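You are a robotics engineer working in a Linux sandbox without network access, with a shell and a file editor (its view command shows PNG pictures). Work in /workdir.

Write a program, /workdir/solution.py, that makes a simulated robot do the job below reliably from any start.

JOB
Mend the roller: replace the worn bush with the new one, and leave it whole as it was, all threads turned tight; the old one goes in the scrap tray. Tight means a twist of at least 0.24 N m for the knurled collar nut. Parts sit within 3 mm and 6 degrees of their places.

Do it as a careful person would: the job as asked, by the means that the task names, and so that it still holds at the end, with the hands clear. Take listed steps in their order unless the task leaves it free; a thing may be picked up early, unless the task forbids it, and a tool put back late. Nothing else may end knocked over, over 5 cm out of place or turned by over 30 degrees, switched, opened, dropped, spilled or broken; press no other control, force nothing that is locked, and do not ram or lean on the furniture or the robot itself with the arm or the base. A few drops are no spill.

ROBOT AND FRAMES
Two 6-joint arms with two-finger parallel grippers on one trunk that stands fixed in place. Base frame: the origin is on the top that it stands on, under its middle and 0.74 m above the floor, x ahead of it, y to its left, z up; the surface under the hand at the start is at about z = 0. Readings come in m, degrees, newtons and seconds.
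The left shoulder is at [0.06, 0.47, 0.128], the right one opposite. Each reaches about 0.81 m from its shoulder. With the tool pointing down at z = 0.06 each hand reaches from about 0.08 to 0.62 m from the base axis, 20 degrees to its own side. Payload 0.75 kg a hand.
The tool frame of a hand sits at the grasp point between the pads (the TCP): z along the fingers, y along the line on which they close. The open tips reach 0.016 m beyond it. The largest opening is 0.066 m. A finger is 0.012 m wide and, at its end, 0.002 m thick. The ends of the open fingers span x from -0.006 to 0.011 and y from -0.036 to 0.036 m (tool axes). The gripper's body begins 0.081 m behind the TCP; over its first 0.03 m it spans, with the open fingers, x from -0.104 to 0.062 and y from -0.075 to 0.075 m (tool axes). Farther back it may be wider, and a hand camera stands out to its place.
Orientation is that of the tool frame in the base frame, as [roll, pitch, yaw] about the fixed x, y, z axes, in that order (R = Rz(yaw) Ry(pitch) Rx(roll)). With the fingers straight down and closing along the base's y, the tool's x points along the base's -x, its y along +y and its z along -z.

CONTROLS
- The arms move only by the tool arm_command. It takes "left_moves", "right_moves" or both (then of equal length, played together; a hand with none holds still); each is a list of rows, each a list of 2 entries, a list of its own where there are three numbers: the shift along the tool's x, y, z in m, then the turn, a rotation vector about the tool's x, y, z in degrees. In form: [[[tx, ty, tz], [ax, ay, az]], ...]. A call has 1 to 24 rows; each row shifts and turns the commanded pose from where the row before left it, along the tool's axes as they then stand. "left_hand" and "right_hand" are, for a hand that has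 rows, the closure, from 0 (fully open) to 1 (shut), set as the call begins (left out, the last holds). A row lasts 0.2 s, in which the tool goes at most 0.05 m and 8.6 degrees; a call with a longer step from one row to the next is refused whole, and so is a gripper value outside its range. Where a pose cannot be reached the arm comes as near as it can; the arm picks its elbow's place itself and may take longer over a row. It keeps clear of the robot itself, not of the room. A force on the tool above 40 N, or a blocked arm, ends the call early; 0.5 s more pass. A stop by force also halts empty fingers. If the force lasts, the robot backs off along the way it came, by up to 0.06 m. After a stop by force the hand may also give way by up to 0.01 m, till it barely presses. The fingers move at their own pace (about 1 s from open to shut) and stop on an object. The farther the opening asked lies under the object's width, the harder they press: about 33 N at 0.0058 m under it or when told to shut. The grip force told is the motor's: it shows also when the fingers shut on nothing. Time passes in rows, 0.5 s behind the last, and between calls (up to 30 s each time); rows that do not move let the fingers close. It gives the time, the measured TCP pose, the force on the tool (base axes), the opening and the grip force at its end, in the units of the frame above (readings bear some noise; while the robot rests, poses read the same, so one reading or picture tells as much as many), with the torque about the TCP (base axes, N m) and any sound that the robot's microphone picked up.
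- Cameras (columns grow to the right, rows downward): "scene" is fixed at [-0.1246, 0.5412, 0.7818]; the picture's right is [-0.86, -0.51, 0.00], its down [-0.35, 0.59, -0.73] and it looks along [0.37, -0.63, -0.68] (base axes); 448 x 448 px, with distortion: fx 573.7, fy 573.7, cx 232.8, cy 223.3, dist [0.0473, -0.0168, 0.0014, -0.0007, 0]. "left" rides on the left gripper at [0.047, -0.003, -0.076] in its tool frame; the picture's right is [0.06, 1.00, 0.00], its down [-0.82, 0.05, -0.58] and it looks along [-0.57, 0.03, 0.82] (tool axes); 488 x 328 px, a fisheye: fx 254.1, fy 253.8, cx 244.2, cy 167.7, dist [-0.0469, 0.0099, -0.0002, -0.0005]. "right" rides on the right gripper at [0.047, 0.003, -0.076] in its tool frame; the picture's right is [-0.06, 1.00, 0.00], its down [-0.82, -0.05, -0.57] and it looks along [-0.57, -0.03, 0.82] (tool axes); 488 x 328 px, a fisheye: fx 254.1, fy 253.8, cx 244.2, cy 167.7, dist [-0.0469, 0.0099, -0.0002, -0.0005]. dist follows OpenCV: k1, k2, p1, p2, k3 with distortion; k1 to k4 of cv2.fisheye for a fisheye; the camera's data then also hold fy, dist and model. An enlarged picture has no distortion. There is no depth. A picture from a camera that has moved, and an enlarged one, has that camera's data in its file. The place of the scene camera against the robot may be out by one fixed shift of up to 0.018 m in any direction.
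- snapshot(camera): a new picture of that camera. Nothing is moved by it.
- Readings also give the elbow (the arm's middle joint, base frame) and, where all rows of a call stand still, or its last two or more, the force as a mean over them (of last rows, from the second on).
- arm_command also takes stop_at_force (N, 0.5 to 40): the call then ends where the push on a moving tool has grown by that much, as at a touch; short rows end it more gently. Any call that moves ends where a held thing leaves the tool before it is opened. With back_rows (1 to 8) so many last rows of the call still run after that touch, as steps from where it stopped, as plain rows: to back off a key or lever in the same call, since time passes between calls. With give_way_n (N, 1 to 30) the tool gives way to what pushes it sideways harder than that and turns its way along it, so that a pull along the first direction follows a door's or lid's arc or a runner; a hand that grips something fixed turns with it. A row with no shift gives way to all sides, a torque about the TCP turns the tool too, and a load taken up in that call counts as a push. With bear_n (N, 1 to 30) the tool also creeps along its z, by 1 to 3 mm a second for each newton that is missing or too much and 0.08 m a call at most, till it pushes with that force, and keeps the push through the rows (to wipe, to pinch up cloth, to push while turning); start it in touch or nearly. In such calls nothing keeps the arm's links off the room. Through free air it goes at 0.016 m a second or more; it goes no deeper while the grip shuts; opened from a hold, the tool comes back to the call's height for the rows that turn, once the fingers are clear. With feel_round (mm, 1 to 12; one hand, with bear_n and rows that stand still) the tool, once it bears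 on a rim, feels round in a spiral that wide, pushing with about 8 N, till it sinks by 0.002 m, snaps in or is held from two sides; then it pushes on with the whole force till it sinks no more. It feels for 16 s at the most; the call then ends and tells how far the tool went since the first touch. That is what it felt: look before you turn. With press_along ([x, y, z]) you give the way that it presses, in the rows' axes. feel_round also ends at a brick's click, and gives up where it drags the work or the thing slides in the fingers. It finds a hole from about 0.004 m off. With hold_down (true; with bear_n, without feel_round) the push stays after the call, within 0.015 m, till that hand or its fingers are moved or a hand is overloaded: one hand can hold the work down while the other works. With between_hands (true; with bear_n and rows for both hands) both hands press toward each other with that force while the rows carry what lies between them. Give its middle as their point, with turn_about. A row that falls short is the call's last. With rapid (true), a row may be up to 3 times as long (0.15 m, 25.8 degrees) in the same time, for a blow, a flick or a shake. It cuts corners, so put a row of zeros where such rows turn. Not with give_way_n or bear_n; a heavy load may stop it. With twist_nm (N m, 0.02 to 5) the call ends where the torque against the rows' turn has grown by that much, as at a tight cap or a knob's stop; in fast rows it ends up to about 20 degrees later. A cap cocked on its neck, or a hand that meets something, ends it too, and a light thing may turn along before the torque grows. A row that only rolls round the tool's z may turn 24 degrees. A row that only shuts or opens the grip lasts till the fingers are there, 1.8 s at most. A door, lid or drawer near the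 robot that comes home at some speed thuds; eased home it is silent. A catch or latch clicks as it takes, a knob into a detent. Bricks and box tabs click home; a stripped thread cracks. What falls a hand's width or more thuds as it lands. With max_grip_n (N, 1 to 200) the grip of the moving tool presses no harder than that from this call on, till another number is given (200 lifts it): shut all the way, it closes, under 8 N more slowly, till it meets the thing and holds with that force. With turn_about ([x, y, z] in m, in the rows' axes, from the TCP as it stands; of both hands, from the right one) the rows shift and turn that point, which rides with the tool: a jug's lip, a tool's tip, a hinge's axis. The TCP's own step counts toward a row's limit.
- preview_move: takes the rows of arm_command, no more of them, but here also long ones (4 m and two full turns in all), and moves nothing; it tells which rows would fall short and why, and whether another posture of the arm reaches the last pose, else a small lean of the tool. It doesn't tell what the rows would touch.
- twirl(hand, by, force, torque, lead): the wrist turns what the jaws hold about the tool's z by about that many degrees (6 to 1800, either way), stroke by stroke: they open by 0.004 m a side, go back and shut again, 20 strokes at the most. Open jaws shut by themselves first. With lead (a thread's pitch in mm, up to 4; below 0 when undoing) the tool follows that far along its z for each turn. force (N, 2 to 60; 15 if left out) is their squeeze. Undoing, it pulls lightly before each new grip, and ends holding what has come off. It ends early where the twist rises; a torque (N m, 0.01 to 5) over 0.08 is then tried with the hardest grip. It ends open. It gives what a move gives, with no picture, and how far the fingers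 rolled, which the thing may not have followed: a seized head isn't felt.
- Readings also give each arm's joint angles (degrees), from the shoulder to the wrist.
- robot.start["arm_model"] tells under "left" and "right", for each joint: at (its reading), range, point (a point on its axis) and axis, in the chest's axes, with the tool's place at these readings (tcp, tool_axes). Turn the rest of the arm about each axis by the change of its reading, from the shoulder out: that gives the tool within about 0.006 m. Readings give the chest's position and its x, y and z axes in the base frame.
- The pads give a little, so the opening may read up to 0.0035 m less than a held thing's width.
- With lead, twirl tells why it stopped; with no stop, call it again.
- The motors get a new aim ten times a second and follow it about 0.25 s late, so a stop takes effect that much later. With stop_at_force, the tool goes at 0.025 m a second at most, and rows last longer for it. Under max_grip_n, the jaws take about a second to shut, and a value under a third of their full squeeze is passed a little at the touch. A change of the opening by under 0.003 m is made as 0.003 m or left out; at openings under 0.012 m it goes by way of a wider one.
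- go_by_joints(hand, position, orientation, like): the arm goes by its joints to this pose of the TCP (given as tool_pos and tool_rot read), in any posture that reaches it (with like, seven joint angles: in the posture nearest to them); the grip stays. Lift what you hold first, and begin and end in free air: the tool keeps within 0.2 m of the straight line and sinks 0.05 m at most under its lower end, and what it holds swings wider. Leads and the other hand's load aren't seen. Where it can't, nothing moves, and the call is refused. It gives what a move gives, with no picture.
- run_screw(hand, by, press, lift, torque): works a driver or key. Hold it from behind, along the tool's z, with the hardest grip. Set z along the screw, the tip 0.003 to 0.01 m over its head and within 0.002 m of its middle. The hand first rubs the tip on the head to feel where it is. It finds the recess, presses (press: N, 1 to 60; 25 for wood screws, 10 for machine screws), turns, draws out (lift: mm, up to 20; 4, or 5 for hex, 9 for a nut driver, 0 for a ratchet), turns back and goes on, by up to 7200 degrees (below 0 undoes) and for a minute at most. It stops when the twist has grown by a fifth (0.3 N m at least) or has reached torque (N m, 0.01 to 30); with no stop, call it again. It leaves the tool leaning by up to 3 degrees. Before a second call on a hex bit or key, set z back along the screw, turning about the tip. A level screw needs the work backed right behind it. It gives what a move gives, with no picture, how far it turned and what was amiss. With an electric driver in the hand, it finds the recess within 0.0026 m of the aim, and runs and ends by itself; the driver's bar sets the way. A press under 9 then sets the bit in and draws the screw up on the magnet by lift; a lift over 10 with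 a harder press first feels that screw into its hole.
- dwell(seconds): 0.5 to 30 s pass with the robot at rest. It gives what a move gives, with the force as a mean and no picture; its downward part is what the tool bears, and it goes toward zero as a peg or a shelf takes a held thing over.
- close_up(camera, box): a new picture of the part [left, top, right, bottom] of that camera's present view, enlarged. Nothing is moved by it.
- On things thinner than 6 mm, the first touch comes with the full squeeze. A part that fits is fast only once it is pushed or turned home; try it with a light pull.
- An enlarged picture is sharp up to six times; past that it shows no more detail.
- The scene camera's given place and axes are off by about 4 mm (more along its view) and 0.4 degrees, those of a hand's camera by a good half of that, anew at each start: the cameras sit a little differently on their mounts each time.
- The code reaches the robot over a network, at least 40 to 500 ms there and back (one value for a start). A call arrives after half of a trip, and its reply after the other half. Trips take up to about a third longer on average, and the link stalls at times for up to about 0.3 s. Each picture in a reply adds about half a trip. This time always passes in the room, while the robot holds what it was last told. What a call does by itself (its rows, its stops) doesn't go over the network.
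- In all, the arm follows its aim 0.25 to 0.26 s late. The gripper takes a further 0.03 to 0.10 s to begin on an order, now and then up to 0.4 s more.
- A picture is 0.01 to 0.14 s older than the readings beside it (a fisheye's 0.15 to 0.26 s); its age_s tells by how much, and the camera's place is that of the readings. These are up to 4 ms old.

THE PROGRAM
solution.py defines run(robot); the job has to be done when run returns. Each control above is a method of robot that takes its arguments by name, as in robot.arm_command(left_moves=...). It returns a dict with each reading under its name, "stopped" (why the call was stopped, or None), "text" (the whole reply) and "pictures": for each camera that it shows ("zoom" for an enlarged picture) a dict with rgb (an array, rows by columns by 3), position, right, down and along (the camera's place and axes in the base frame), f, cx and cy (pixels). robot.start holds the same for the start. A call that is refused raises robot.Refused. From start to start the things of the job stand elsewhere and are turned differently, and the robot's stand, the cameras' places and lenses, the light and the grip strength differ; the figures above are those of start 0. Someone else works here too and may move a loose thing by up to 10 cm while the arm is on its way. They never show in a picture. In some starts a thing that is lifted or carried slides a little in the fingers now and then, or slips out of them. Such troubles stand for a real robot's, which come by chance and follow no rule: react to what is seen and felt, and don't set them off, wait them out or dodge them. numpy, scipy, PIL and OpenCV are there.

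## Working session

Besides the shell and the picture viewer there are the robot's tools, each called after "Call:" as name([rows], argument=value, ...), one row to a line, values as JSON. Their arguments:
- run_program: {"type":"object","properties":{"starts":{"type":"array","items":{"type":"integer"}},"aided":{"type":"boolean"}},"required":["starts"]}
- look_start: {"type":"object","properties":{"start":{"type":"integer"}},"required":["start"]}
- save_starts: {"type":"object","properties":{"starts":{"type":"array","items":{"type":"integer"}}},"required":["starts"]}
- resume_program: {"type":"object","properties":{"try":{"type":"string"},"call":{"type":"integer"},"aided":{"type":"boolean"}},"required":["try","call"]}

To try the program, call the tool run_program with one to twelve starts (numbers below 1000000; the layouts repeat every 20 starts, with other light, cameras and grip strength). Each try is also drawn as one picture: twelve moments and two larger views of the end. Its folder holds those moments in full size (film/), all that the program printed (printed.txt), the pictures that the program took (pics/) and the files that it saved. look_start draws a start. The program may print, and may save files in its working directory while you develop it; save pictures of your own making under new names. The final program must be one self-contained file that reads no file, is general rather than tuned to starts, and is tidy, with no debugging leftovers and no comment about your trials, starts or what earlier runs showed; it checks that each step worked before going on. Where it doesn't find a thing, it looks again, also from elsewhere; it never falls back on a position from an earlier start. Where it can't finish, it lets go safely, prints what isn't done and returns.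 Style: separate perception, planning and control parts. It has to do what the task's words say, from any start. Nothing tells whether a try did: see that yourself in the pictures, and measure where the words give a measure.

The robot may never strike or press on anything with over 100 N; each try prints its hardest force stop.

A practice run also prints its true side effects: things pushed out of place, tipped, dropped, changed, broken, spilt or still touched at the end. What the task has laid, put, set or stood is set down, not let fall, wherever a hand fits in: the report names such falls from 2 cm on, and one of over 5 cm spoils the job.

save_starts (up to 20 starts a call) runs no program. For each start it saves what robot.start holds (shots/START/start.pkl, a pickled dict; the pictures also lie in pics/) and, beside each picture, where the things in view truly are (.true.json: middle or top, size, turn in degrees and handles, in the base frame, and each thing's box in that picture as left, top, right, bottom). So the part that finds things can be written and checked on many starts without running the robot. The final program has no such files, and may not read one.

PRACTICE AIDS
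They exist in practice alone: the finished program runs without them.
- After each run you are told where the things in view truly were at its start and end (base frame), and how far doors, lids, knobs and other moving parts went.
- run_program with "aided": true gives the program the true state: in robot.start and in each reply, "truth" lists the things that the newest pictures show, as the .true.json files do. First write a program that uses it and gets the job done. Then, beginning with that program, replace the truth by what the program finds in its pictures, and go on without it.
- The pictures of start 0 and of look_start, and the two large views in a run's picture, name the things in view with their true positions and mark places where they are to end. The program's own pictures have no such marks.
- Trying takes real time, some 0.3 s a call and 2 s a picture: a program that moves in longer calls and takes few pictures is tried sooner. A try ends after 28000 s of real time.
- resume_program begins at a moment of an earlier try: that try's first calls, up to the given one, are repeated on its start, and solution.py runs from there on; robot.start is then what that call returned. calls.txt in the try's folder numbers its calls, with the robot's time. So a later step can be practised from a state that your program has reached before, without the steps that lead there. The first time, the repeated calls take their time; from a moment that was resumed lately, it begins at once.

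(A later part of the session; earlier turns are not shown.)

```bash
cd /workdir; sed -n 291,570p src/c_view.py; sh dev/mk.sh; cat dev/sum.py
```

```text
def half_turned(roller):
    """The roller's pose with pin and die changing places."""
    return roller @ pose(turn(UP * np.pi), [0, 2 * DISC_Y, 0])


def search_plate(view):
    """The roller's rough pose from the orange of its plate; it may as well be half turned."""
    def pattern(x, y):
        outside = np.maximum(np.abs(x) - PLATE_HALF, np.abs(y) - (PLATE_Y[1] - DISC_Y))
        return np.where((outside < 0) & (np.hypot(x, y) > DISC_RADIUS), 1.0, np.where(outside < 0.025, -0.7, 0.0))

    middle = match_pattern(from_above(view, is_orange(view.tints), 0.02), pattern, np.arange(-90, 90, 6) * DEG)[0]
    return middle @ pose(p=[0, -DISC_Y, 0])


def search_tray(view, allowed, last=None):
    """The pose of the red tray's middle, and how well it matches; what the view leaves open stays as it last was."""
    def pattern(x, y):
        outside = np.maximum(np.abs(x) - TRAY_HALF[0], np.abs(y) - TRAY_HALF[1])
        return np.where(outside < 0, 1.0, np.where(outside < 0.03, -0.4, 0.0))

    def fit_rim(guess):
        tray = lambda x: nudged(guess, np.r_[x[:2], 0, 0, 0, x[2]])
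        fit = fit_edges(view, lambda eye: rim, lambda x: inv(tray(x)) @ view.camera, [0.008, 0.008, 5 * DEG], (12, 8, 4, 2))
        return tray(fit.x), fit.share + 0.08 * (guess is last)

    plan = from_above(view, is_red(view.tints) - 1.0 * is_wood(view.tints), 0.8 * TRAY_RIM)
    rough, score = match_pattern(plan, pattern, np.arange(0, 180, 9) * DEG, allowed)
    corners = [[*(np.array(signs) * TRAY_HALF), TRAY_RIM] for signs in ((1, -1), (1, 1), (-1, 1), (-1, -1))]
    rim = join(*(line(a, b, unit(np.add(a, b) * [1, 1, 0]), 25, LESS_RED, (0.1, 0.9)) for a, b in zip(corners, corners[1:] + corners[:1])))
    guesses = [rough] + [last] * (last is not None and bool(distance(last[:3, 3], rough[:3, 3]) < 0.04))
    return best_match([(rough, 0.4)] + [fit_rim(guess) for guess in guesses])[0], score


def search_leaflet(views, allowed):
    """The pose of the middle of the leaflet's foot, x away from the robot, and how well it matches."""
    def pattern(x, y):
        board = (x > 0) & (x < 0.035) & (np.abs(y) < LEAFLET_HALF)
        return np.where(board, 1.0, np.where((x > -0.025) & (x < 0.02) & (np.abs(y) < LEAFLET_HALF + 0.04), -1.0, 0.0))

    plans = np.array([from_above(view, is_white(view.tints) - 1.0 * is_wood(view.tints), 0.0) for view in views])
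    plan = np.where(plans.min(0) < -0.5, -0.6, 0.6 * plans.max(0)).astype(np.float32)
    return match_pattern(plan, pattern, np.arange(-45, 46, 3) * DEG, allowed)


def part_edges(part, eye):
    """The rims and side outlines of a part that can be seen from the eye, in the part's frame."""
    sets = [ring([0, 0, z], r, int(2400 * r) + 16, ANY) for r, z in np.vstack([part.outer, part.inner]) if r > 0]
    distance, bearing = np.hypot(*eye[:2]), np.arctan2(eye[1], eye[0])
    for (r, low), (next_r, high) in zip(part.outer, part.outer[1:]):
        if r == next_r and r < distance:
            for angle in bearing + np.arccos(r / distance) * np.array([1, -1]):
                out = np.array([np.cos(angle), np.sin(angle), 0])
                sets.append(line(r * out + UP * low, r * out + UP * high, out, int(400 * (high - low)) + 1, ANY, (0.1, 0.9)))
    edges = join(*sets)
    steps = np.geomspace(0.0003, 0.06, 24)[:, None, None]
    return pick(edges, ~part.contains(edges.points + steps * unit(eye - edges.points)).any(0))


def rib_edges(part, eye):
    """Points on the ribs of a knurled part where its wall squarely faces the eye, in the part's frame."""
    wall = join(*(ring([0, 0, z], part.radius, 48, ANY) for z in np.linspace(0.4, 0.85, 5) * part.height))
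    wall = pick(wall, (np.sum(wall.outward * unit(eye - wall.points), 1) > 0.72) & part.ribbed)
    return Edges(wall.points, np.cross(wall.outward, wall.along), wall.along, wall.change)


def outline_scores(view, part, guess, shifts, blur):
    """How well the part's outlines follow the picture's, for each shift of the guessed pose."""
    camera = inv(guess) @ view.camera
    edges = join(part_edges(part, camera[:3, 3]), rib_edges(part, camera[:3, 3]))
    normal = edge_normals(view, edges, camera)[1]
    wanted = np.c_[normal[:, 0] ** 2 - normal[:, 1] ** 2, 2 * normal[:, 0] * normal[:, 1]]
    pixels = view.project(apply(guess, edges.points) + shifts[:, None])
    seen = view.shows(pixels)
    agreement = np.sum(view.sample(pixels, view.grain(blur)) * wanted, -1) * seen
    return agreement.sum(1) / np.maximum(seen.sum(1), 0.7 * len(wanted))


def match_part(view, part, guess, shifts, blur):
    """The shifted pose at which the part's outlines follow the picture's best, and how well."""
    score = outline_scores(view, part, guess, shifts, blur)
    return pose(p=shifts[np.argmax(score)]) @ guess, float(score.max())


def fit_part(view, part, guess, freedom):
    """Fit a part's pose closely; the columns of freedom are the nudges by which it may be off."""
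    fit = fit_edges(view, lambda eye: part_edges(part, eye), lambda x: inv(nudged(guess, freedom @ x)) @ view.camera,
                    np.ones(freedom.shape[1]), (3, 2, 1.5), least=4.0)
    return match_part(view, part, nudged(guess, freedom @ fit.x), np.zeros((1, 3)), 0.7)


def part_tint(view, part, place):
    """The usual tint of the part's surface where the view shows it."""
    eye = (inv(place) @ view.camera)[:3, 3]
    wall = (part.outer[-1, 0] + part.inner[-1, 0]) / 2
    rings = [(wall, part.height), (wall, 0)] + [(np.interp(z, *part.outer.T[::-1]), z) for z in part.height * np.array([0.6])]
    points = np.vstack([ring([0, 0, z], r, 40, ANY).points for r, z in rings])
    pixels = view.project(apply(place, points))
    seen = view.shows(pixels) & ~part.contains(points + 0.001 * unit(eye - points))
    return np.median(view.sample(pixels[seen], view.tints), 0) if seen.sum() > 5 else np.full(3, np.nan)


def locate_roller(view):
    """The roller's pose with the fixed camera's, corrected to agree with it, and how well they fit that camera's view."""
    stack = [(SLEEVE.radius, NUT.seat), (NUT.radius, CAP.seat)]
    rough, fits = search_plate(view), []
    for roller in (rough, half_turned(rough)):
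        camera_at = lambda x, roller=roller: inv(nudged(roller, np.r_[x[:2], 0, 0, 0, x[2]])) @ nudged(view.given, x[3:])
        spread = [0.02, 0.02, 5 * DEG] + [0.008] * 3 + [0.4 * DEG] * 3
        fits.append((fit_edges(view, lambda eye: roller_edges(eye, stack), camera_at, spread, (12, 8, 5, 3, 2)), roller))
    fit, roller = max(fits, key=lambda pair: pair[0].share)
    note("roller", 0, fit)
    return (nudged(roller, np.r_[fit.x[:2], 0, 0, 0, fit.x[2]]), nudged(view.given, fit.x[3:])), fit.share


def has_tint(tint, part):
    return np.all((tint > part.tint[0]) & (tint < part.tint[1]), -1)


def refine_part(view, part, guess, span, step=0.0015):
    """The pose of a part that rests within span of the guess, and how well its outlines match."""
    place = match_part(view, part, guess, grid((-span, span), (-span, span), step), 1.2)[0]
    return fit_part(view, part, place, np.diag([0.002, 0.002, 0.0005, 0, 0, 6 * DEG * lean(guess)])[:, [0, 1, 2, 5]])


def merit(match):
    """A match's score, with an allowance for a part's underside, whose many fine outlines never all show."""
    return match[1] + 0.1 * (topple(match[0]) > 170 * DEG)


def recognise(view, part, guess, span):
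    """Like refine_part, but the match counts half unless the colour is the part's too."""
    place, score = refine_part(view, part, guess, span)
    return place, score * (1.0 if has_tint(part_tint(view, part, place), part) else 0.5)


def colour_overlap(view, part, place):
    """How well a convex part's shape and the patch of its colour cover each other in the picture."""
    hull = cv2.convexHull(view.project(apply(place, part.skin)).astype(np.float32))[:, 0]
    corner, step = hull.min(0) - 5, (np.ptp(hull, axis=0).max() + 10) / 128
    pixels = corner + step * np.indices((128, 128)).T
    shape = cv2.fillConvexPoly(np.zeros((128, 128), np.uint8), np.round((hull - corner) / step).astype(np.int32), 1) > 0
    patch, seen = has_tint(view.sample(pixels, view.tints), part), view.shows(pixels)
    return np.sum(shape & patch & seen) / max(np.sum((shape | patch) & seen), 1)


def refine_anyhow(view, part, guess, span):
    """Like refine_part, but the part may also be turned another way; the squat cap's colour helps to tell which."""
    spot = np.array([*part.middle(guess)[:2], part.extent(guess)[0]])
    others = [recognise(view, part, part.resting(spot, R), span) for R in part.postures()]
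    matches = [refine_part(view, part, guess, span)] + [match for match in others if match[1] > CLEAR]
    return max(matches, key=lambda match: merit(match) + (2 * colour_overlap(view, part, match[0]) if part is CAP else 0))


def best_match(matches):
    return max(matches, key=lambda match: match[1], default=(None, 0.0))


def foreign(view, bench):
    """Which pixels show neither the table's wood nor the roller's plate."""
    plate = np.zeros_like(view.clear)
    cv2.fillConvexPoly(plate, view.outline(apply(bench.roller, PLATE_CORNERS)), 1)
    return ~view.wood & ~(is_orange(view.tints) & (cv2.dilate(plate, np.ones((5, 5))) > 0))


def likely_spots(view, part, bench):
    """Spots where something of about the part's colour and size shows that is none of the known things, and how clearly."""
    ground, eye = bench.ground(TABLE), view.camera[:3, 3]
    surface = TABLE + np.multiply.outer(ground, UP)
    rays = surface + UP * part.height / 2 - eye
    known = behind(eye, eye + 1.5 * rays.reshape(-1, 3), bench.cylinders() + [0, 0, 0.004, -1, 0.003]).reshape(ground.shape)
    for share in np.linspace(0.4, 1, 8):
        passed = eye + share * rays * np.minimum(eye[2] / -rays[..., 2:], 2)
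        known |= (bench.from_leaflet(passed) < 0) | (bench.from_robot(passed) < 0) | (bench.from_edge(passed) < 0.012)
    alike = from_above(view, has_tint(view.tints, part) & foreign(view, bench), ground + part.height / 2)
    vacant = (bench.room(surface + UP * 0.008, [part, "tray"]) > 0.002) & (bench.from_edge(surface) > 0.01)
    near, far = (cv2.GaussianBlur(alike * ~known, (0, 0), size * part.radius / CELL) for size in (0.6, 1.8))
    blobs = near - far
    peaks = (blobs == cv2.dilate(blobs, np.ones((7, 7)))) & (blobs > 0.03) & vacant
    return sorted(zip(surface[peaks], blobs[peaks]), key=lambda peak: -peak[1])[:6]


def search_standing(view, part, bench):
    """The likeliest pose in the whole view of a part that stands upright, and how well it matches."""
    return best_match(recognise(view, part, pose(p=spot), 0.018) for spot, _ in likely_spots(view, part, bench))


def search_fallen(view, part, bench):
    """Points at which the view may show a part that has come to rest anyhow, and how clearly."""
    guesses = [(spot + UP * part.height / 2, 2 * strength) for spot, strength in likely_spots(view, part, bench)]
    view.discount(bench.solids())
    shifts, found = grid((-0.015, 0.015), (-0.015, 0.015), 0.003), []
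    for tile in apply(bench.roller, grid((-0.09, 0.09), np.add(PLATE_Y, (0.005, 0)), 0.03)):
        spot = bench.on_ground(tile)
        if view.shows(view.project(spot)):
            found.append(best_match(match_part(view, part, part.resting(spot, R), shifts, 2.0) for R in part.postures()))
    for place, _ in sorted(found, key=lambda match: -match[1])[:6]:
        place, score = recognise(view, part, part.resting(bench.on_ground(part.middle(place)), place[:3, :3]), 0.006)
        if bench.room(part.middle(place)) > 0.004:
            guesses.append((part.middle(place), score))
    return guesses


def fit_fallen(views, part, near, bench):
    """The pose of a part that rests or leans anyhow near a point, and how well it matches these close views.

    Each view may place it a little differently, since the hand's pose is less well known away from the roller.
    """
    for view in views:
        view.discount(bench.solids())
    colours = [np.float32(0.5 * has_tint(view.tints, part) + 0.5 * ~view.wood) for view in views]

    def scores(place, shifts, blur):
        body = apply(place, part.skin[::5]) + shifts[:, None]
        return [outline_scores(view, part, place, shifts, blur) + 0.5 * (view.sample(view.project(body), colour).mean(1) - 0.9)
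                for view, colour in zip(views, colours)]

    def best(place, shifts, blur, slack):
        apart = np.linalg.norm(shifts[:, None] - shifts, axis=2) / slack
        score = np.mean([np.max(each - 0.03 * apart**2, 1) for each in scores(place, shifts, blur)], 0)
        return pose(p=shifts[np.argmax(score)]) @ place, float(score.max())

    def roughly(R):
        place, around = part.resting(near * [1, 1, 0], R), grid((-0.027, 0.027), (-0.027, 0.027), 0.003)
        skin = apply(place, part.skin) + around[:, None]
        return best(place, around + np.outer(np.max(bench.ground(skin) - skin[..., 2], 1), UP), 2.2, 0.003)

    def closely(place, tilts):
        cube = (grid((-3, 3), (-3, 3), 1)[:, None] + np.outer(np.arange(-1, 2), UP)).reshape(-1, 3)
        for step, swing, blur in ((0.002, 7, 1.6), (0.001, 4, 1.1), (0.001, 2, 0.8)):
            pivot = pose(p=part.middle(place))
            turned = [pivot @ pose(turn(tilt * swing * DEG)) @ inv(pivot) @ place for tilt in tilts(place)]
            place, score = best_match(best(guess, cube * step, blur, 0.002) for guess in turned)
        return place, score * (1.0 if any(has_tint(part_tint(view, part, place), part) for view in views) else 0.5)

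    def likeliest(attitudes, tilts):
        return [closely(place, tilts) for place, _ in sorted(map(roughly, attitudes), key=merit)[-5:]]

    resting = likeliest(part.postures(), lambda place: np.outer([-1, 0, 1], UP))
    leaning = likeliest(part.attitudes(15 * DEG), lambda place: grid((-1, 1), (-1, 1), 1) @ place[:3, :3].T)
    propped = [(place, score - 0.06) for place, score in leaning
               if topple(place) < 170 * DEG and bench.room(apply(place, part.skin)).min() < 0.008]
    return max(resting + propped, key=merit)


def find_on_pin(view, part, roller, lowest, highest):
    """The pose of a part whose foot is between two heights on the pin, and how well it matches."""
    return match_part(view, part, raised(roller, lowest), grid((0, 0), (0, highest - lowest), 0.0005, (0, 2)), 1.0)


def stack_match(views, roller):
    """How well these views show the whole stack on the pin."""
    return np.mean([find_on_pin(view, part, roller, part.seat - 0.002, part.seat + 0.002)[1] for view in views for part in AS_FOUND[1:]])


def measure_held(view, part, guess):
    """A held part's pose in the tool frame, where it may have slid or swung between the fingers."""
    matches = []
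    for slide, swing in ((0.006, 12), (0.014, 32)):
        shifts = grid((-slide, slide), (-slide, slide + 0.006), 0.001, (0, 2))
        rough = [match_part(view, part, nudged(guess, np.r_[0, 0, 0, 0, tilt * DEG, 0]), shifts, 1.2) for tilt in range(-swing, swing + 1, 4)]
        best = max(rough, key=lambda match: match[1] - 8 * np.linalg.norm(gap(guess, match[0]) * [1, 1, 1, 0.02, 0.02, 0]))[0]
        matches.append(fit_part(view, part, best, np.diag([0.002, 0.001, 0.002, 0.3 * DEG, 3 * DEG, 0.3 * DEG])))
        if matches[-1][1] > CLEAR:
            break
    return best_match(matches)


def is_bare(view, spot, radius):
    """Whether the view shows nothing but the table's wood round a spot."""
    shifts = grid((-radius, radius), (-radius, radius), 0.003)
    pixels = view.project(spot + shifts[np.linalg.norm(shifts, axis=1) < radius])
    return np.mean(view.shows(pixels) * view.sample(pixels, np.float32(~view.wood))) < 0.2
import sys,re,glob,os
for d in sorted(glob.glob('/workdir/runs/%s_start*'%sys.argv[1]),key=lambda d:int(d.split('start')[-1])):
    if not os.path.exists(d+'/notes.txt'): continue
    L=open(d+'/notes.txt').read().split('\n')
    tw=[float(l.split()[2]) for l in L if l.startswith('  twist')]
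    F=[float(l.split()[8]) for l in L if l.startswith('  push')]
    sc=[float(l.split()[-1]) for l in L if l.startswith(('  spot','  height'))]
    se=[(l.split()[1],l.split()[-1]) for l in L if l.startswith('  search')]
    ent=sum(l.startswith('  entered') for l in L)
    bare=[l.split()[-1] for l in L if l.startswith('  bare') and float(l.split()[-1])>0.03]
    lf=[l for l in L if l.startswith('leaflet')];tr=[l for l in L if l.startswith('truth')]
    cap=[l.split(']')[1].strip() for l in L if l.startswith('  cap')]
    print(os.path.basename(d),'tw',tw[-4:],'Fmax',max(F or [0]),'minscore',sorted(sc)[:2],'entered',ent,cap,'bare',bare,'search',se[:8])
    if len(sys.argv)>2 and lf: print('    ',lf[0][8:],re.findall(r"'roller leaflet', (.*?)\)",tr[0])[:1])
    for l in L:
        if l.startswith('  !') and not re.search(r"heard: (pop|snap)'\]|torque grew",l): print('     ',l[:130])
```

Call:
run_program(starts=[176,187,188,189,190,191,192,193,194,196,201,202], aided=true)

```text
start 176: the program ran to its end; ended at 1254 s after 609 calls; force stops 0; side effects: none; picture: runs/041_start176/film.png
truly, at the start (base frame, m): new bush middle [0.068, -0.096, 0.022], turned -116.0 degrees; steel sleeve middle [0.09, 0.1, 0.058], turned -90.0 degrees; thrust collar middle [0.09, 0.1, 0.084], turned -90.0 degrees; knurled collar nut middle [0.09, 0.1, 0.097], turned -90.0 degrees; grease nipple cap middle [0.09, 0.1, 0.113], turned -90.0 degrees; scrap tray top [0.11, -0.25, 0.004], turned -93.0 degrees; roller leaflet middle [0.319, 0.134, 0.133], turned -84.0 degrees; scrap tray middle [0.11, -0.25, 0.018], turned -93.0 degrees
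truly, at the end (base frame, m): new bush middle [0.09, 0.1, 0.056], turned -86.0 degrees; steel sleeve middle [0.089, 0.1, 0.058], turned -88.0 degrees; thrust collar middle [0.09, 0.099, 0.084], turned -90.0 degrees; knurled collar nut middle [0.09, 0.1, 0.097], turned 117.0 degrees; grease nipple cap middle [0.09, 0.1, 0.113], turned -90.0 degrees; worn bush middle [0.111, -0.247, 0.026], turned -86.0 degrees; scrap tray top [0.11, -0.25, 0.004], turned -93.0 degrees; roller leaflet middle [0.319, 0.134, 0.133], turned -84.0 degrees; scrap tray middle [0.11, -0.25, 0.018], turned -93.0 degrees
Trouble: the left arm did not follow.
Trouble: the collar nut slipped from the left hand.
SLIP collar nut near [-69.3 249.4  46.3] truth [([-0.07, 0.25, 0.008], 0)]
The roller is mended and the worn bush is in the scrap tray.
cpu 132 pics 102

start 187: the program ran to its end; ended at 1152 s after 555 calls; force stops 0; side effects: none; picture: runs/041_start187/film.png
truly, at the start (base frame, m): new bush middle [0.073, -0.077, 0.022], turned -123.0 degrees; steel sleeve middle [0.24, 0.05, 0.058], turned -90.0 degrees; thrust collar middle [0.24, 0.05, 0.084], turned -90.0 degrees; knurled collar nut middle [0.24, 0.05, 0.097], turned -90.0 degrees; grease nipple cap middle [0.24, 0.05, 0.113], turned -90.0 degrees; scrap tray top [0.303, -0.175, 0.004], turned -71.0 degrees; roller leaflet middle [0.47, 0.176, 0.133], turned -94.0 degrees; scrap tray middle [0.303, -0.175, 0.018], turned -71.0 degrees
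truly, at the end (base frame, m): steel sleeve middle [0.24, 0.049, 0.058], turned -88.0 degrees; thrust collar middle [0.24, 0.05, 0.084], turned -91.0 degrees; knurled collar nut middle [0.24, 0.05, 0.097], turned -119.0 degrees; grease nipple cap middle [0.24, 0.05, 0.113], turned -91.0 degrees; worn bush middle [0.302, -0.176, 0.026], turned -91.0 degrees; scrap tray top [0.303, -0.175, 0.004], turned -71.0 degrees; roller leaflet middle [0.47, 0.176, 0.133], turned -94.0 degrees; scrap tray middle [0.303, -0.175, 0.018], turned -71.0 degrees
The roller is mended and the worn bush is in the scrap tray.
cpu 61 pics 84

start 188: the program ran to its end; ended at 1084 s after 496 calls; force stops 0; side effects: none; picture: runs/041_start188/film.png
truly, at the start (base frame, m): new bush middle [0.285, 0.043, 0.022], turned -103.0 degrees; steel sleeve middle [0.29, 0.15, 0.058], turned -90.0 degrees; thrust collar middle [0.29, 0.15, 0.084], turned -90.0 degrees; knurled collar nut middle [0.29, 0.15, 0.097], turned -90.0 degrees; grease nipple cap middle [0.29, 0.15, 0.113], turned -90.0 degrees; scrap tray top [0.31, -0.2, 0.004], turned -93.0 degrees; scrap tray middle [0.31, -0.2, 0.018], turned -93.0 degrees; roller leaflet middle [0.525, 0.242, 0.133], turned -92.0 degrees
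truly, at the end (base frame, m): steel sleeve middle [0.29, 0.151, 0.058], turned -88.0 degrees; thrust collar middle [0.29, 0.149, 0.084], turned -90.0 degrees; knurled collar nut middle [0.29, 0.15, 0.097], turned 107.0 degrees; grease nipple cap middle [0.29, 0.15, 0.113], turned -90.0 degrees; worn bush middle [0.311, -0.199, 0.026], turned -123.0 degrees; scrap tray top [0.31, -0.2, 0.004], turned -93.0 degrees; scrap tray middle [0.31, -0.2, 0.018], turned -93.0 degrees; roller leaflet middle [0.525, 0.242, 0.133], turned -92.0 degrees
The roller is mended and the worn bush is in the scrap tray.
cpu 87 pics 90

start 189: the program ran to its end; ended at 955 s after 481 calls; force stops 0; side effects: none; picture: runs/041_start189/film.png
truly, at the start (base frame, m): new bush middle [0.22, 0.006, 0.022], turned 33.0 degrees; steel sleeve middle [0.19, 0.15, 0.058], turned -90.0 degrees; thrust collar middle [0.19, 0.15, 0.084], turned -90.0 degrees; knurled collar nut middle [0.19, 0.15, 0.097], turned -90.0 degrees; grease nipple cap middle [0.19, 0.15, 0.113], turned -90.0 degrees; scrap tray top [0.21, -0.2, 0.004], turned -93.0 degrees; roller leaflet middle [0.421, 0.244, 0.133], turned -86.0 degrees; scrap tray middle [0.21, -0.2, 0.018], turned -93.0 degrees
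truly, at the end (base frame, m): steel sleeve middle [0.19, 0.149, 0.058], turned -87.0 degrees; thrust collar middle [0.19, 0.149, 0.084], turned -90.0 degrees; knurled collar nut middle [0.19, 0.15, 0.097], turned 120.0 degrees; grease nipple cap middle [0.19, 0.15, 0.113], turned -90.0 degrees; worn bush middle [0.211, -0.2, 0.026], turned -90.0 degrees; scrap tray top [0.21, -0.2, 0.004], turned -93.0 degrees; roller leaflet middle [0.421, 0.244, 0.133], turned -86.0 degrees; scrap tray middle [0.21, -0.2, 0.018], turned -93.0 degrees
The roller is mended and the worn bush is in the scrap tray.
cpu 63 pics 85

start 190: the program ran to its end; ended at 1034 s after 517 calls; force stops 0; side effects: none; picture: runs/041_start190/film.png
truly, at the start (base frame, m): new bush middle [0.278, -0.052, 0.022], turned -94.0 degrees; steel sleeve middle [0.24, 0.1, 0.058], turned -90.0 degrees; thrust collar middle [0.24, 0.1, 0.084], turned -90.0 degrees; knurled collar nut middle [0.24, 0.1, 0.097], turned -90.0 degrees; grease nipple cap middle [0.24, 0.1, 0.113], turned -90.0 degrees; scrap tray top [0.26, -0.25, 0.004], turned -93.0 degrees; roller leaflet middle [0.478, 0.095, 0.133], turned -90.0 degrees; scrap tray middle [0.26, -0.25, 0.018], turned -93.0 degrees
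truly, at the end (base frame, m): steel sleeve middle [0.239, 0.1, 0.058], turned -87.0 degrees; thrust collar middle [0.24, 0.099, 0.084], turned -90.0 degrees; knurled collar nut middle [0.24, 0.1, 0.097], turned -116.0 degrees; grease nipple cap middle [0.24, 0.1, 0.113], turned -64.0 degrees; worn bush middle [0.261, -0.248, 0.026], turned -99.0 degrees; scrap tray top [0.26, -0.25, 0.004], turned -93.0 degrees; scrap tray middle [0.26, -0.25, 0.018], turned -93.0 degrees
Trouble: the worn bush slipped from the left hand.
SLIP worn bush near [239.9 112.  109.2] truth [([0.24, 0.1, 0.056], 0)]
The roller is mended and the worn bush is in the scrap tray.
cpu 64 pics 88

start 191: the program ran to its end; ended at 1482 s after 622 calls; force stops 0; side effects: none; picture: runs/041_start191/film.png
truly, at the start (base frame, m): new bush middle [0.194, -0.011, 0.022], turned -125.0 degrees; steel sleeve middle [0.29, 0.15, 0.058], turned -90.0 degrees; thrust collar middle [0.29, 0.15, 0.084], turned -90.0 degrees; knurled collar nut middle [0.29, 0.15, 0.097], turned -90.0 degrees; grease nipple cap middle [0.29, 0.15, 0.113], turned -90.0 degrees; scrap tray top [0.31, -0.2, 0.004], turned -93.0 degrees; scrap tray middle [0.31, -0.2, 0.018], turned -93.0 degrees; roller leaflet middle [0.56, 0.204, 0.133], turned -90.0 degrees
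truly, at the end (base frame, m): steel sleeve middle [0.289, 0.15, 0.058], turned -88.0 degrees; thrust collar middle [0.29, 0.15, 0.084], turned -91.0 degrees; knurled collar nut middle [0.29, 0.15, 0.097], turned -46.0 degrees; grease nipple cap middle [0.29, 0.15, 0.113], turned -89.0 degrees; worn bush middle [0.312, -0.202, 0.026], turned -91.0 degrees; scrap tray top [0.31, -0.2, 0.004], turned -93.0 degrees; scrap tray middle [0.31, -0.2, 0.018], turned -93.0 degrees; roller leaflet middle [0.56, 0.204, 0.133], turned -90.0 degrees
Trouble: the collar nut slipped from the left hand.
SLIP collar nut near [213.8 188.6 169.9] truth [([0.091, 0.106, 0.008], 180)]
Trouble: the collar nut slipped from the left hand.
SLIP collar nut near [140.5 122.1 103.4] truth [([0.078, 0.13, 0.008], 180)]
The roller is mended and the worn bush is in the scrap tray.
cpu 186 pics 108

start 192: the program ran to its end; ended at 1076 s after 546 calls; force stops 0; side effects: none; picture: runs/041_start192/film.png
truly, at the start (base frame, m): new bush middle [0.337, 0.008, 0.022], turned -159.0 degrees; steel sleeve middle [0.24, 0.1, 0.058], turned -90.0 degrees; thrust collar middle [0.24, 0.1, 0.084], turned -90.0 degrees; knurled collar nut middle [0.24, 0.1, 0.097], turned -90.0 degrees; grease nipple cap middle [0.24, 0.1, 0.113], turned -90.0 degrees; scrap tray top [0.286, -0.137, 0.004], turned 15.0 degrees; scrap tray middle [0.286, -0.137, 0.018], turned 15.0 degrees; roller leaflet middle [0.522, 0.224, 0.133], turned -90.0 degrees
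truly, at the end (base frame, m): steel sleeve middle [0.24, 0.1, 0.058], turned -86.0 degrees; thrust collar middle [0.241, 0.1, 0.084], turned -90.0 degrees; knurled collar nut middle [0.24, 0.1, 0.097], turned 110.0 degrees; grease nipple cap middle [0.24, 0.1, 0.113], turned -90.0 degrees; worn bush middle [0.29, -0.136, 0.026], turned -92.0 degrees; scrap tray top [0.286, -0.137, 0.004], turned 15.0 degrees; roller leaflet middle [0.522, 0.224, 0.133], turned -90.0 degrees; scrap tray middle [0.286, -0.137, 0.018], turned 15.0 degrees
The roller is mended and the worn bush is in the scrap tray.
cpu 70 pics 90

start 193: the program ran to its end; ended at 1091 s after 557 calls; force stops 0; side effects: none; picture: runs/041_start193/film.png
truly, at the start (base frame, m): new bush middle [0.315, -0.039, 0.022], turned -32.0 degrees; steel sleeve middle [0.24, 0.1, 0.058], turned -90.0 degrees; thrust collar middle [0.24, 0.1, 0.084], turned -90.0 degrees; knurled collar nut middle [0.24, 0.1, 0.097], turned -90.0 degrees; grease nipple cap middle [0.24, 0.1, 0.113], turned -90.0 degrees; scrap tray top [0.258, -0.17, 0.004], turned 120.0 degrees; scrap tray middle [0.258, -0.17, 0.018], turned 120.0 degrees; roller leaflet middle [0.498, 0.017, 0.133], turned -90.0 degrees
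truly, at the end (base frame, m): steel sleeve middle [0.24, 0.1, 0.058], turned -88.0 degrees; thrust collar middle [0.24, 0.099, 0.084], turned -90.0 degrees; knurled collar nut middle [0.24, 0.1, 0.097], turned -117.0 degrees; grease nipple cap middle [0.24, 0.1, 0.113], turned -90.0 degrees; worn bush middle [0.259, -0.17, 0.026], turned -99.0 degrees; scrap tray top [0.258, -0.17, 0.004], turned 120.0 degrees; scrap tray middle [0.258, -0.17, 0.018], turned 120.0 degrees
Trouble: the new bush slipped from the right hand.
SLIP new bush near [317.7 -28.6  62.7] truth [([0.314, -0.043, 0.022], 0)]
The roller is mended and the worn bush is in the scrap tray.
cpu 115 pics 99

start 194: the program ran to its end; ended at 1157 s after 546 calls; force stops 0; side effects: none; picture: runs/041_start194/film.png
truly, at the start (base frame, m): new bush middle [0.195, -0.072, 0.022], turned -51.0 degrees; steel sleeve middle [0.14, 0.1, 0.058], turned -90.0 degrees; thrust collar middle [0.14, 0.1, 0.084], turned -90.0 degrees; knurled collar nut middle [0.14, 0.1, 0.097], turned -90.0 degrees; grease nipple cap middle [0.14, 0.1, 0.113], turned -90.0 degrees; scrap tray top [0.16, -0.25, 0.004], turned -93.0 degrees; roller leaflet middle [0.366, 0.005, 0.133], turned -94.0 degrees; scrap tray middle [0.16, -0.25, 0.018], turned -93.0 degrees
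truly, at the end (base frame, m): steel sleeve middle [0.141, 0.1, 0.058], turned -87.0 degrees; thrust collar middle [0.14, 0.099, 0.084], turned -90.0 degrees; knurled collar nut middle [0.14, 0.1, 0.097], turned 123.0 degrees; grease nipple cap middle [0.14, 0.1, 0.113], turned -90.0 degrees; worn bush middle [0.16, -0.249, 0.026], turned -90.0 degrees; scrap tray top [0.16, -0.25, 0.004], turned -93.0 degrees; scrap tray middle [0.16, -0.25, 0.018], turned -93.0 degrees
The roller is mended and the worn bush is in the scrap tray.
cpu 71 pics 89

start 196: the program ran to its end; ended at 1236 s after 551 calls; force stops 0; side effects: none; picture: runs/041_start196/film.png
truly, at the start (base frame, m): new bush middle [0.068, -0.096, 0.022], turned -116.0 degrees; steel sleeve middle [0.09, 0.1, 0.058], turned -90.0 degrees; thrust collar middle [0.09, 0.1, 0.084], turned -90.0 degrees; knurled collar nut middle [0.09, 0.1, 0.097], turned -90.0 degrees; grease nipple cap middle [0.09, 0.1, 0.113], turned -90.0 degrees; scrap tray top [0.11, -0.25, 0.004], turned -93.0 degrees; roller leaflet middle [0.319, 0.134, 0.133], turned -84.0 degrees; scrap tray middle [0.11, -0.25, 0.018], turned -93.0 degrees
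truly, at the end (base frame, m): steel sleeve middle [0.09, 0.099, 0.058], turned -86.0 degrees; thrust collar middle [0.09, 0.099, 0.084], turned -83.0 degrees; knurled collar nut middle [0.09, 0.1, 0.097], turned 115.0 degrees; grease nipple cap middle [0.09, 0.1, 0.113], turned -91.0 degrees; worn bush middle [0.111, -0.245, 0.021], turned 63.0 degrees; scrap tray top [0.11, -0.25, 0.004], turned -93.0 degrees; scrap tray middle [0.11, -0.25, 0.018], turned -93.0 degrees; roller leaflet middle [0.319, 0.134, 0.133], turned -84.0 degrees
Trouble: the worn bush slipped from the left hand.
SLIP worn bush near [140.3   5.9 109.2] truth [([0.131, -0.006, 0.017], 98)]
Trouble: the collar nut slipped from the left hand.
SLIP collar nut near [-60.8 240.7  40.8] truth [([-0.07, 0.252, 0.008], 0)]
The roller is mended and the worn bush is in the scrap tray.
cpu 112 pics 95

start 201: the program ran to its end; ended at 427 s after 183 calls; force stops 0; side effects: none; picture: runs/041_start201/film.png
truly, at the start (base frame, m): new bush middle [0.175, -0.054, 0.022], turned 128.0 degrees; steel sleeve middle [0.09, 0.15, 0.058], turned -90.0 degrees; thrust collar middle [0.09, 0.15, 0.084], turned -90.0 degrees; knurled collar nut middle [0.09, 0.15, 0.097], turned -90.0 degrees; grease nipple cap middle [0.09, 0.15, 0.113], turned -90.0 degrees; scrap tray top [0.11, -0.2, 0.004], turned -93.0 degrees; roller leaflet middle [0.366, 0.134, 0.133], turned -92.0 degrees
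truly, at the end (base frame, m): new bush middle [0.175, -0.054, 0.022], turned 128.0 degrees; steel sleeve middle [0.09, 0.15, 0.058], turned -90.0 degrees; thrust collar middle [0.09, 0.15, 0.084], turned -90.0 degrees; knurled collar nut middle [-0.036, 0.368, 0.008], turned -50.0 degrees; grease nipple cap middle [-0.06, 0.208, 0.008], turned -107.0 degrees; scrap tray top [0.11, -0.2, 0.004], turned -93.0 degrees; roller leaflet middle [0.366, 0.134, 0.133], turned -92.0 degrees; scrap tray middle [0.11, -0.2, 0.018], turned -93.0 degrees
Trouble: the collar nut slipped from the left hand.
SLIP collar nut near [ 35.6 179.5 170. ] truth [([-0.036, 0.368, 0.008], 0)]
Trouble: the collar nut is not where it should be on the pin.
Trouble: the collar nut is not where it should be on the pin.
Trouble: the collar nut is not where it should be on the pin.
Trouble: the collar nut is not where it should be on the pin.
Stopped: the collar nut is not where it should be on the pin.
Not done: scrapping the worn bush, fitting the new bush, fitting the steel sleeve, fitting the thrust collar, fitting the collar nut, fitting the grease nipple cap.
cpu 32 pics 34

start 202: the program ran to its end; ended at 1185 s after 574 calls; force stops 0; side effects: none; picture: runs/041_start202/film.png
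truly, at the start (base frame, m): new bush middle [0.143, 0.058, 0.022], turned -60.0 degrees; steel sleeve middle [0.09, 0.15, 0.058], turned -90.0 degrees; thrust collar middle [0.09, 0.15, 0.084], turned -90.0 degrees; knurled collar nut middle [0.09, 0.15, 0.097], turned -90.0 degrees; grease nipple cap middle [0.09, 0.15, 0.113], turned -90.0 degrees; scrap tray top [0.11, -0.2, 0.004], turned -93.0 degrees; roller leaflet middle [0.351, 0.188, 0.133], turned -90.0 degrees
truly, at the end (base frame, m): steel sleeve middle [0.09, 0.15, 0.058], turned -90.0 degrees; thrust collar middle [0.09, 0.149, 0.084], turned -90.0 degrees; knurled collar nut middle [0.09, 0.15, 0.097], turned 97.0 degrees; grease nipple cap middle [0.09, 0.15, 0.113], turned 159.0 degrees; worn bush middle [0.111, -0.198, 0.026], turned -91.0 degrees; scrap tray top [0.11, -0.2, 0.004], turned -93.0 degrees; roller leaflet middle [0.351, 0.188, 0.133], turned -90.0 degrees; scrap tray middle [0.11, -0.2, 0.018], turned -93.0 degrees
Trouble: the grease nipple cap slipped from the left hand.
SLIP grease nipple cap near [-68.4 238.3 122.5] truth [([-0.106, 0.226, 0.008], 180)]
The roller is mended and the worn bush is in the scrap tray.
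cpu 97 pics 98
```

```bash
cd /workdir; grep -v "^  twist\|^  push" runs/041_start201/notes.txt | tail -62 | cut -c1-200; echo; grep -n -B14 -A8 "TROUBLE the left arm did not" runs/041_start176/notes.txt | cut -c1-200
```

```text
  height collar nut [ 99.1 161.9  89. ] 0.61
  look 12 left t 118.3 fix [-0.1  0.2  0. ] 0.74 111 at [ -1.8   0.  111.2] 122
  height collar nut [ 99.1 161.9  90.5] 0.6
  look 13 left t 132.2 fix [ 0. -0. -0.] 0.72 108 at [ -1.8  -0.2 112.6] 122
  height collar nut [ 99.1 161.9  91.5] 0.6
  look 14 left t 144.0 fix [ 0.1  0.1 -0.1] 0.79 119 at [ -1.5   0.4 113.8] 122
  height collar nut [ 99.1 161.9  92.5] 0.6
  look 15 left t 156.3 fix [0.  0.1 0. ] 0.7 103 at [ -0.2   0.1 114.6] 122
  height collar nut [ 99.1 161.9  93.5] 0.6
  look 16 left t 166.4 fix [-0.2  0.2  0. ] 0.75 114 at [ -1.1   0.2 116.3] 122
  height collar nut [ 99.1 161.9  94.5] 0.65
  look 17 left t 180.0 fix [ 0.  -0.2 -0. ] 0.75 112 at [ -2.   -0.3 116.5] 122
  height collar nut [ 99.1 161.9  95.5] 0.68
  look 18 left t 192.2 fix [ 0.  0. -0.] 0.73 110 at [ -1.8  -0.1 117.7] 122
  height collar nut [ 99.1 161.9  96. ] 0.66
  look 19 left t 205.8 fix [-0.1 -0.   0. ] 0.74 114 at [ -1.4   0.2 118.7] 123
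  height collar nut [ 99.1 161.9  97.5] 0.68
  look 20 left t 222.1 fix [-0.1 -0.   0. ] 0.73 113 at [ -1.6  -0.6 120.1] 123
  height collar nut [ 99.1 161.9  98.5] 0.68
  held collar nut [-0.8  0.3 22.3] [-0.1 -0. ] 0.65 0.0342
  look 21 left t 241.7 fix [ 0.4  0.1 -0.2] 0.97 100 at [  0.1   0.8 146.6] 2
set_down left left [ -0.9 221.9   0. ]  call 114
  ! 116 arm_command ['heard: thud', 'stopped in row 7 (left hand): the held thing left the tool; the commanded pose is now the measured one']
TROUBLE the collar nut slipped from the left hand
recover  call 116
SLIP collar nut near [ 35.6 179.5 170. ] truth [([-0.036, 0.368, 0.008], 0)]
find collar nut call 123
  look 22 left t 259.5 fix [-0.  -0.1  0.3] 0.9 145 at [  0.1   0.9 158.6] 0
  height collar nut [ 90.8 161.4  98.1] 0.57
unscrew call 125
  look 23 left t 272.0 fix [-0.6  0.  -0.3] 0.75 149 at [ -9.    0.9 147.5] 122
  look 24 left t 282.4 fix [-0.1  0.1  0.1] 0.73 120 at [ -8.8  -0.1 119.1] 122
  height collar nut [ 99.1 161.9  93. ] 0.06
TROUBLE the collar nut is not where it should be on the pin
recover  call 134
find collar nut call 140
  look 25 left t 306.9 fix [0.4 0.1 0.1] 0.93 143 at [  1.4   0.5 156.6] 0
  height collar nut [ 90.7 161.1  97.9] 0.6
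unscrew call 142
  look 26 left t 319.5 fix [-0.6  0.1 -0.1] 0.75 145 at [ -9.7  -1.5 149.3] 122
  look 27 left t 326.2 fix [-0.   0.2  0. ] 0.75 124 at [ -8.7  -0.3 118.8] 122
  height collar nut [ 99.1 161.9  87. ] 0.04
TROUBLE the collar nut is not where it should be on the pin
recover  call 149
find collar nut call 155
  look 28 left t 350.4 fix [0.3 0.1 0. ] 0.89 135 at [  2.9   0.1 154.5] 0
  height collar nut [ 91.1 161.1  97.6] 0.63
unscrew call 157
  look 29 left t 362.8 fix [-0.7 -0.1 -0. ] 0.73 144 at [ -9.1  -1.3 149.6] 123
  look 30 left t 369.8 fix [ 0.1  0.3 -0.1] 0.71 121 at [ -7.5  -1.1 118.3] 122
  height collar nut [ 99.1 161.9  95.5] 0.05
TROUBLE the collar nut is not where it should be on the pin
recover  call 164
find collar nut call 170
  look 31 left t 393.0 fix [ 0.2  0.1 -0.1] 0.9 137 at [  2.1   0.3 156.5] 0
  height collar nut [ 90.8 161.   97.8] 0.61
unscrew call 172
  look 32 left t 405.1 fix [-0.5  0.  -0.4] 0.65 128 at [ -9.1  -0.8 150. ] 122
  look 33 left t 409.9 fix [-0.   0.   0.1] 0.75 129 at [ -8.1  -1.1 118.9] 122
  height collar nut [ 99.1 161.9  95. ] 0.05
TROUBLE the collar nut is not where it should be on the pin
truth [('roller leaflet', [0.366, 0.134], -92.0)]

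172-  held steel sleeve [ 0.1 -0.3 29.2] [-0.1  0.4] 0.77 0.0481
173-  look 65 left t 689.9 fix [ 0.2  0.  -0.2] 0.9 124 at [  0.4  -1.3 162.5] 45
174-  held steel sleeve [ 0.  -0.3 29.1] [-0.   0.4] 0.78 0.0481
175-  look 66 left t 698.1 fix [ 0.3 -0.2  0.3] 0.87 120 at [  0.4  -0.2 114.2] 45
176-  ! 340 arm_command ['the left tool went since the first touch: [-0.0005, -0.0014, -0.0399]', 'stopped in row 3 (left hand): it sank and bears again, or is held from two sides; the commanded pose 
177-  entered [ -0.2  -1.5 -32.4] [ 2.8 -0.4  0.1] [ 0.   2.5 -0.2]
178-  push depth 2.8 lag 3.1 moved 0.3 F 0.9 give 5.6
179-  push depth 5.6 lag 5.7 moved 0.2 F 8.5 give 5.6
180-  seat [-0.5 -0.7  0.1] [-0.4  0.1 -0.2] [0.4 5.  8.3]
181-  look 67 left t 723.5 fix [-0.1  0.1 -0. ] 0.78 162 at [ -1.8   0.5 148.6] 45
182-  height steel sleeve [85.7 98.2 39. ] 0.64
183-pick_up left thrust collar call 345
184-  look 68 left t 737.3 fix [-0.   0.1  0.2] 0.73 66 at [-214.8   -8.    72.1] 30
185-  spot thrust collar [-130.3   89.3   -0.3] 0.91
186:TROUBLE the left arm did not follow
187-recover  call 355
188-find thrust collar call 360
189-  look 69 left t 765.8 fix [-0.2 -0.2  0.2] 0.77 133 at [-216.3   51.7  171.6] 0
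190-  guess thrust collar [-130.   90.    5.] 1.16
191-  look 70 left t 772.5 fix [-0.1 -0.2 -0.2] 0.74 91 at [-201.    49.7  104.3] -17
192-  look 71 left t 778.0 fix [0. 0. 0.] 0.53 16 at [-268.5   20.4  101.7] -116
193-  examined thrust collar [-130.   88.    3.] tilt 0 dir 0 0.83 truth [([-0.125, 0.092, 0.005], 0, -60.0)]
194-pick_up left thrust collar call 368
```

```bash
cd /workdir/dev; cat g1.py; cat g2.py; python3 g1.py 041_start201 22 25; sed -n 194,204p ../runs/041_start176/notes.txt | cut -c1-200;  sed -n 350,362p ../runs/041_start176/calls.txt | cut -c1-300
```

```text
from ff import *
run=sys.argv[1];LOG,_=pickle.load(open('/workdir/runs/%s/log.pkl'%run,'rb'))
N={p.name:p for p in AS_FOUND+[NEW_BUSH]}
ims=[]
for k in map(int,sys.argv[2:]):
    l=LOG[k];v=v_of(l);s=2;im=bgr(v,s)
    b=bench_of(l)
    e=roller_edges((inv(b.roller)@v.camera)[:3,3],b.stack_solids());dots(im,v.project(apply(b.roller,e.points)),s,(255,0,255),.6)
    if l['part']:
        p=N[l['part']];T=l['tool']@l['held'];dots(im,v.project(apply(T,part_edges(p,(inv(T)@v.camera)[:3,3]).points)),s,(0,255,0),.6)
    for p,T in list(b.stack.items())[-1:]:
        dots(im,v.project(apply(T,part_edges(p,(inv(T)@v.camera)[:3,3]).points)),s,(255,255,0),.6)
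    cv2.putText(im,str(k),(10,30),0,1,(255,255,255),2)
    ims.append(im)
while len(ims)%2: ims.append(ims[0]*0)
cv2.imwrite('a.png',np.vstack([np.hstack(ims[i:i+2]) for i in range(0,len(ims),2)]))
from ff import *
# run:k:part ...  enlarged crops round a part (held, else place, else on pin)
N={p.name:p for p in AS_FOUND+[NEW_BUSH]};ims=[];cache={}
for a in sys.argv[1:]:
    run,k,name=a.split(':');k=int(k);p=[v for n,v in N.items() if name in n][0]
    LOG=cache.setdefault(run,None) or pickle.load(open('/workdir/runs/%s/log.pkl'%run,'rb'))[0];cache[run]=LOG
    l=LOG[k];v=v_of(l)
    if l['part']==p.name: T=l['tool']@l['held']
    elif p.name in l['places']: T=l['places'][p.name]
    elif p.name in l['stack']: T=raised(l['roller'],p.seat)
    else: T=next(x['places'][p.name] for x in LOG[k:] if p.name in x['places'])
    c=v.project(p.middle(T));r=max(24,int(np.abs(v.project(apply(T,p.hull()))-c).max()*1.15))
    im=cv2.getRectSubPix(np.ascontiguousarray(v.rgb[...,::-1]).astype(np.uint8),(2*r,2*r),tuple(map(float,c)))
    im=cv2.resize(im,(400,400),interpolation=cv2.INTER_CUBIC);cv2.putText(im,a,(5,20),0,.55,(255,255,255),1);ims.append(im)
while len(ims)%4: ims.append(ims[0]*0)
cv2.imwrite('a.png',np.vstack([np.hstack(ims[i:i+4]) for i in range(0,len(ims),4)]))
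pick_up left thrust collar call 368
  look 72 left t 793.7 fix [0. 0. 0.] 0.64 9 at [-215.9   -6.4   69.2] 90
  spot thrust collar [-131.3   89.5   -1.2] 0.85
put_on thrust collar call 381
  held thrust collar [ 2.5 -0.1 16.4] [-0.3  0.2] 0.75 0.0411
  look 73 left t 835.1 fix [-0.3  0.1 -0. ] 0.91 86 at [  3.1   0.5 149.9] 0
  held thrust collar [ 2.6 -0.1 16.2] [-0.4  0.2] 0.77 0.0411
  look 74 left t 842.3 fix [ 0.1  0.4 -0.1] 0.92 84 at [  2.4   1.3 137.9] 0
  entered [0.4 0.7 1.1] [-0.1 -0.  -0. ] [ 0.   2.1 -2.6]
  held thrust collar [ 2.7 -0.  16.2] [-0.4  0.3] 0.72 0.0411
  look 75 left t 853.8 fix [-0.1 -0.4  0.1] 0.89 78 at [  2.7   1.2 119.8] 0
350 735.2 s arm_command
351 737.3 s arm_command
352 737.4 s snapshot
353 741.7 s arm_command
354 742.9 s arm_command
355 744.6 s arm_command
356 745.4 s arm_command
357 748.7 s arm_command
358 754.2 s arm_command
359 755.2 s arm_command
360 756.8 s arm_command
361 760.5 s arm_command
362 764.2 s arm_command
```

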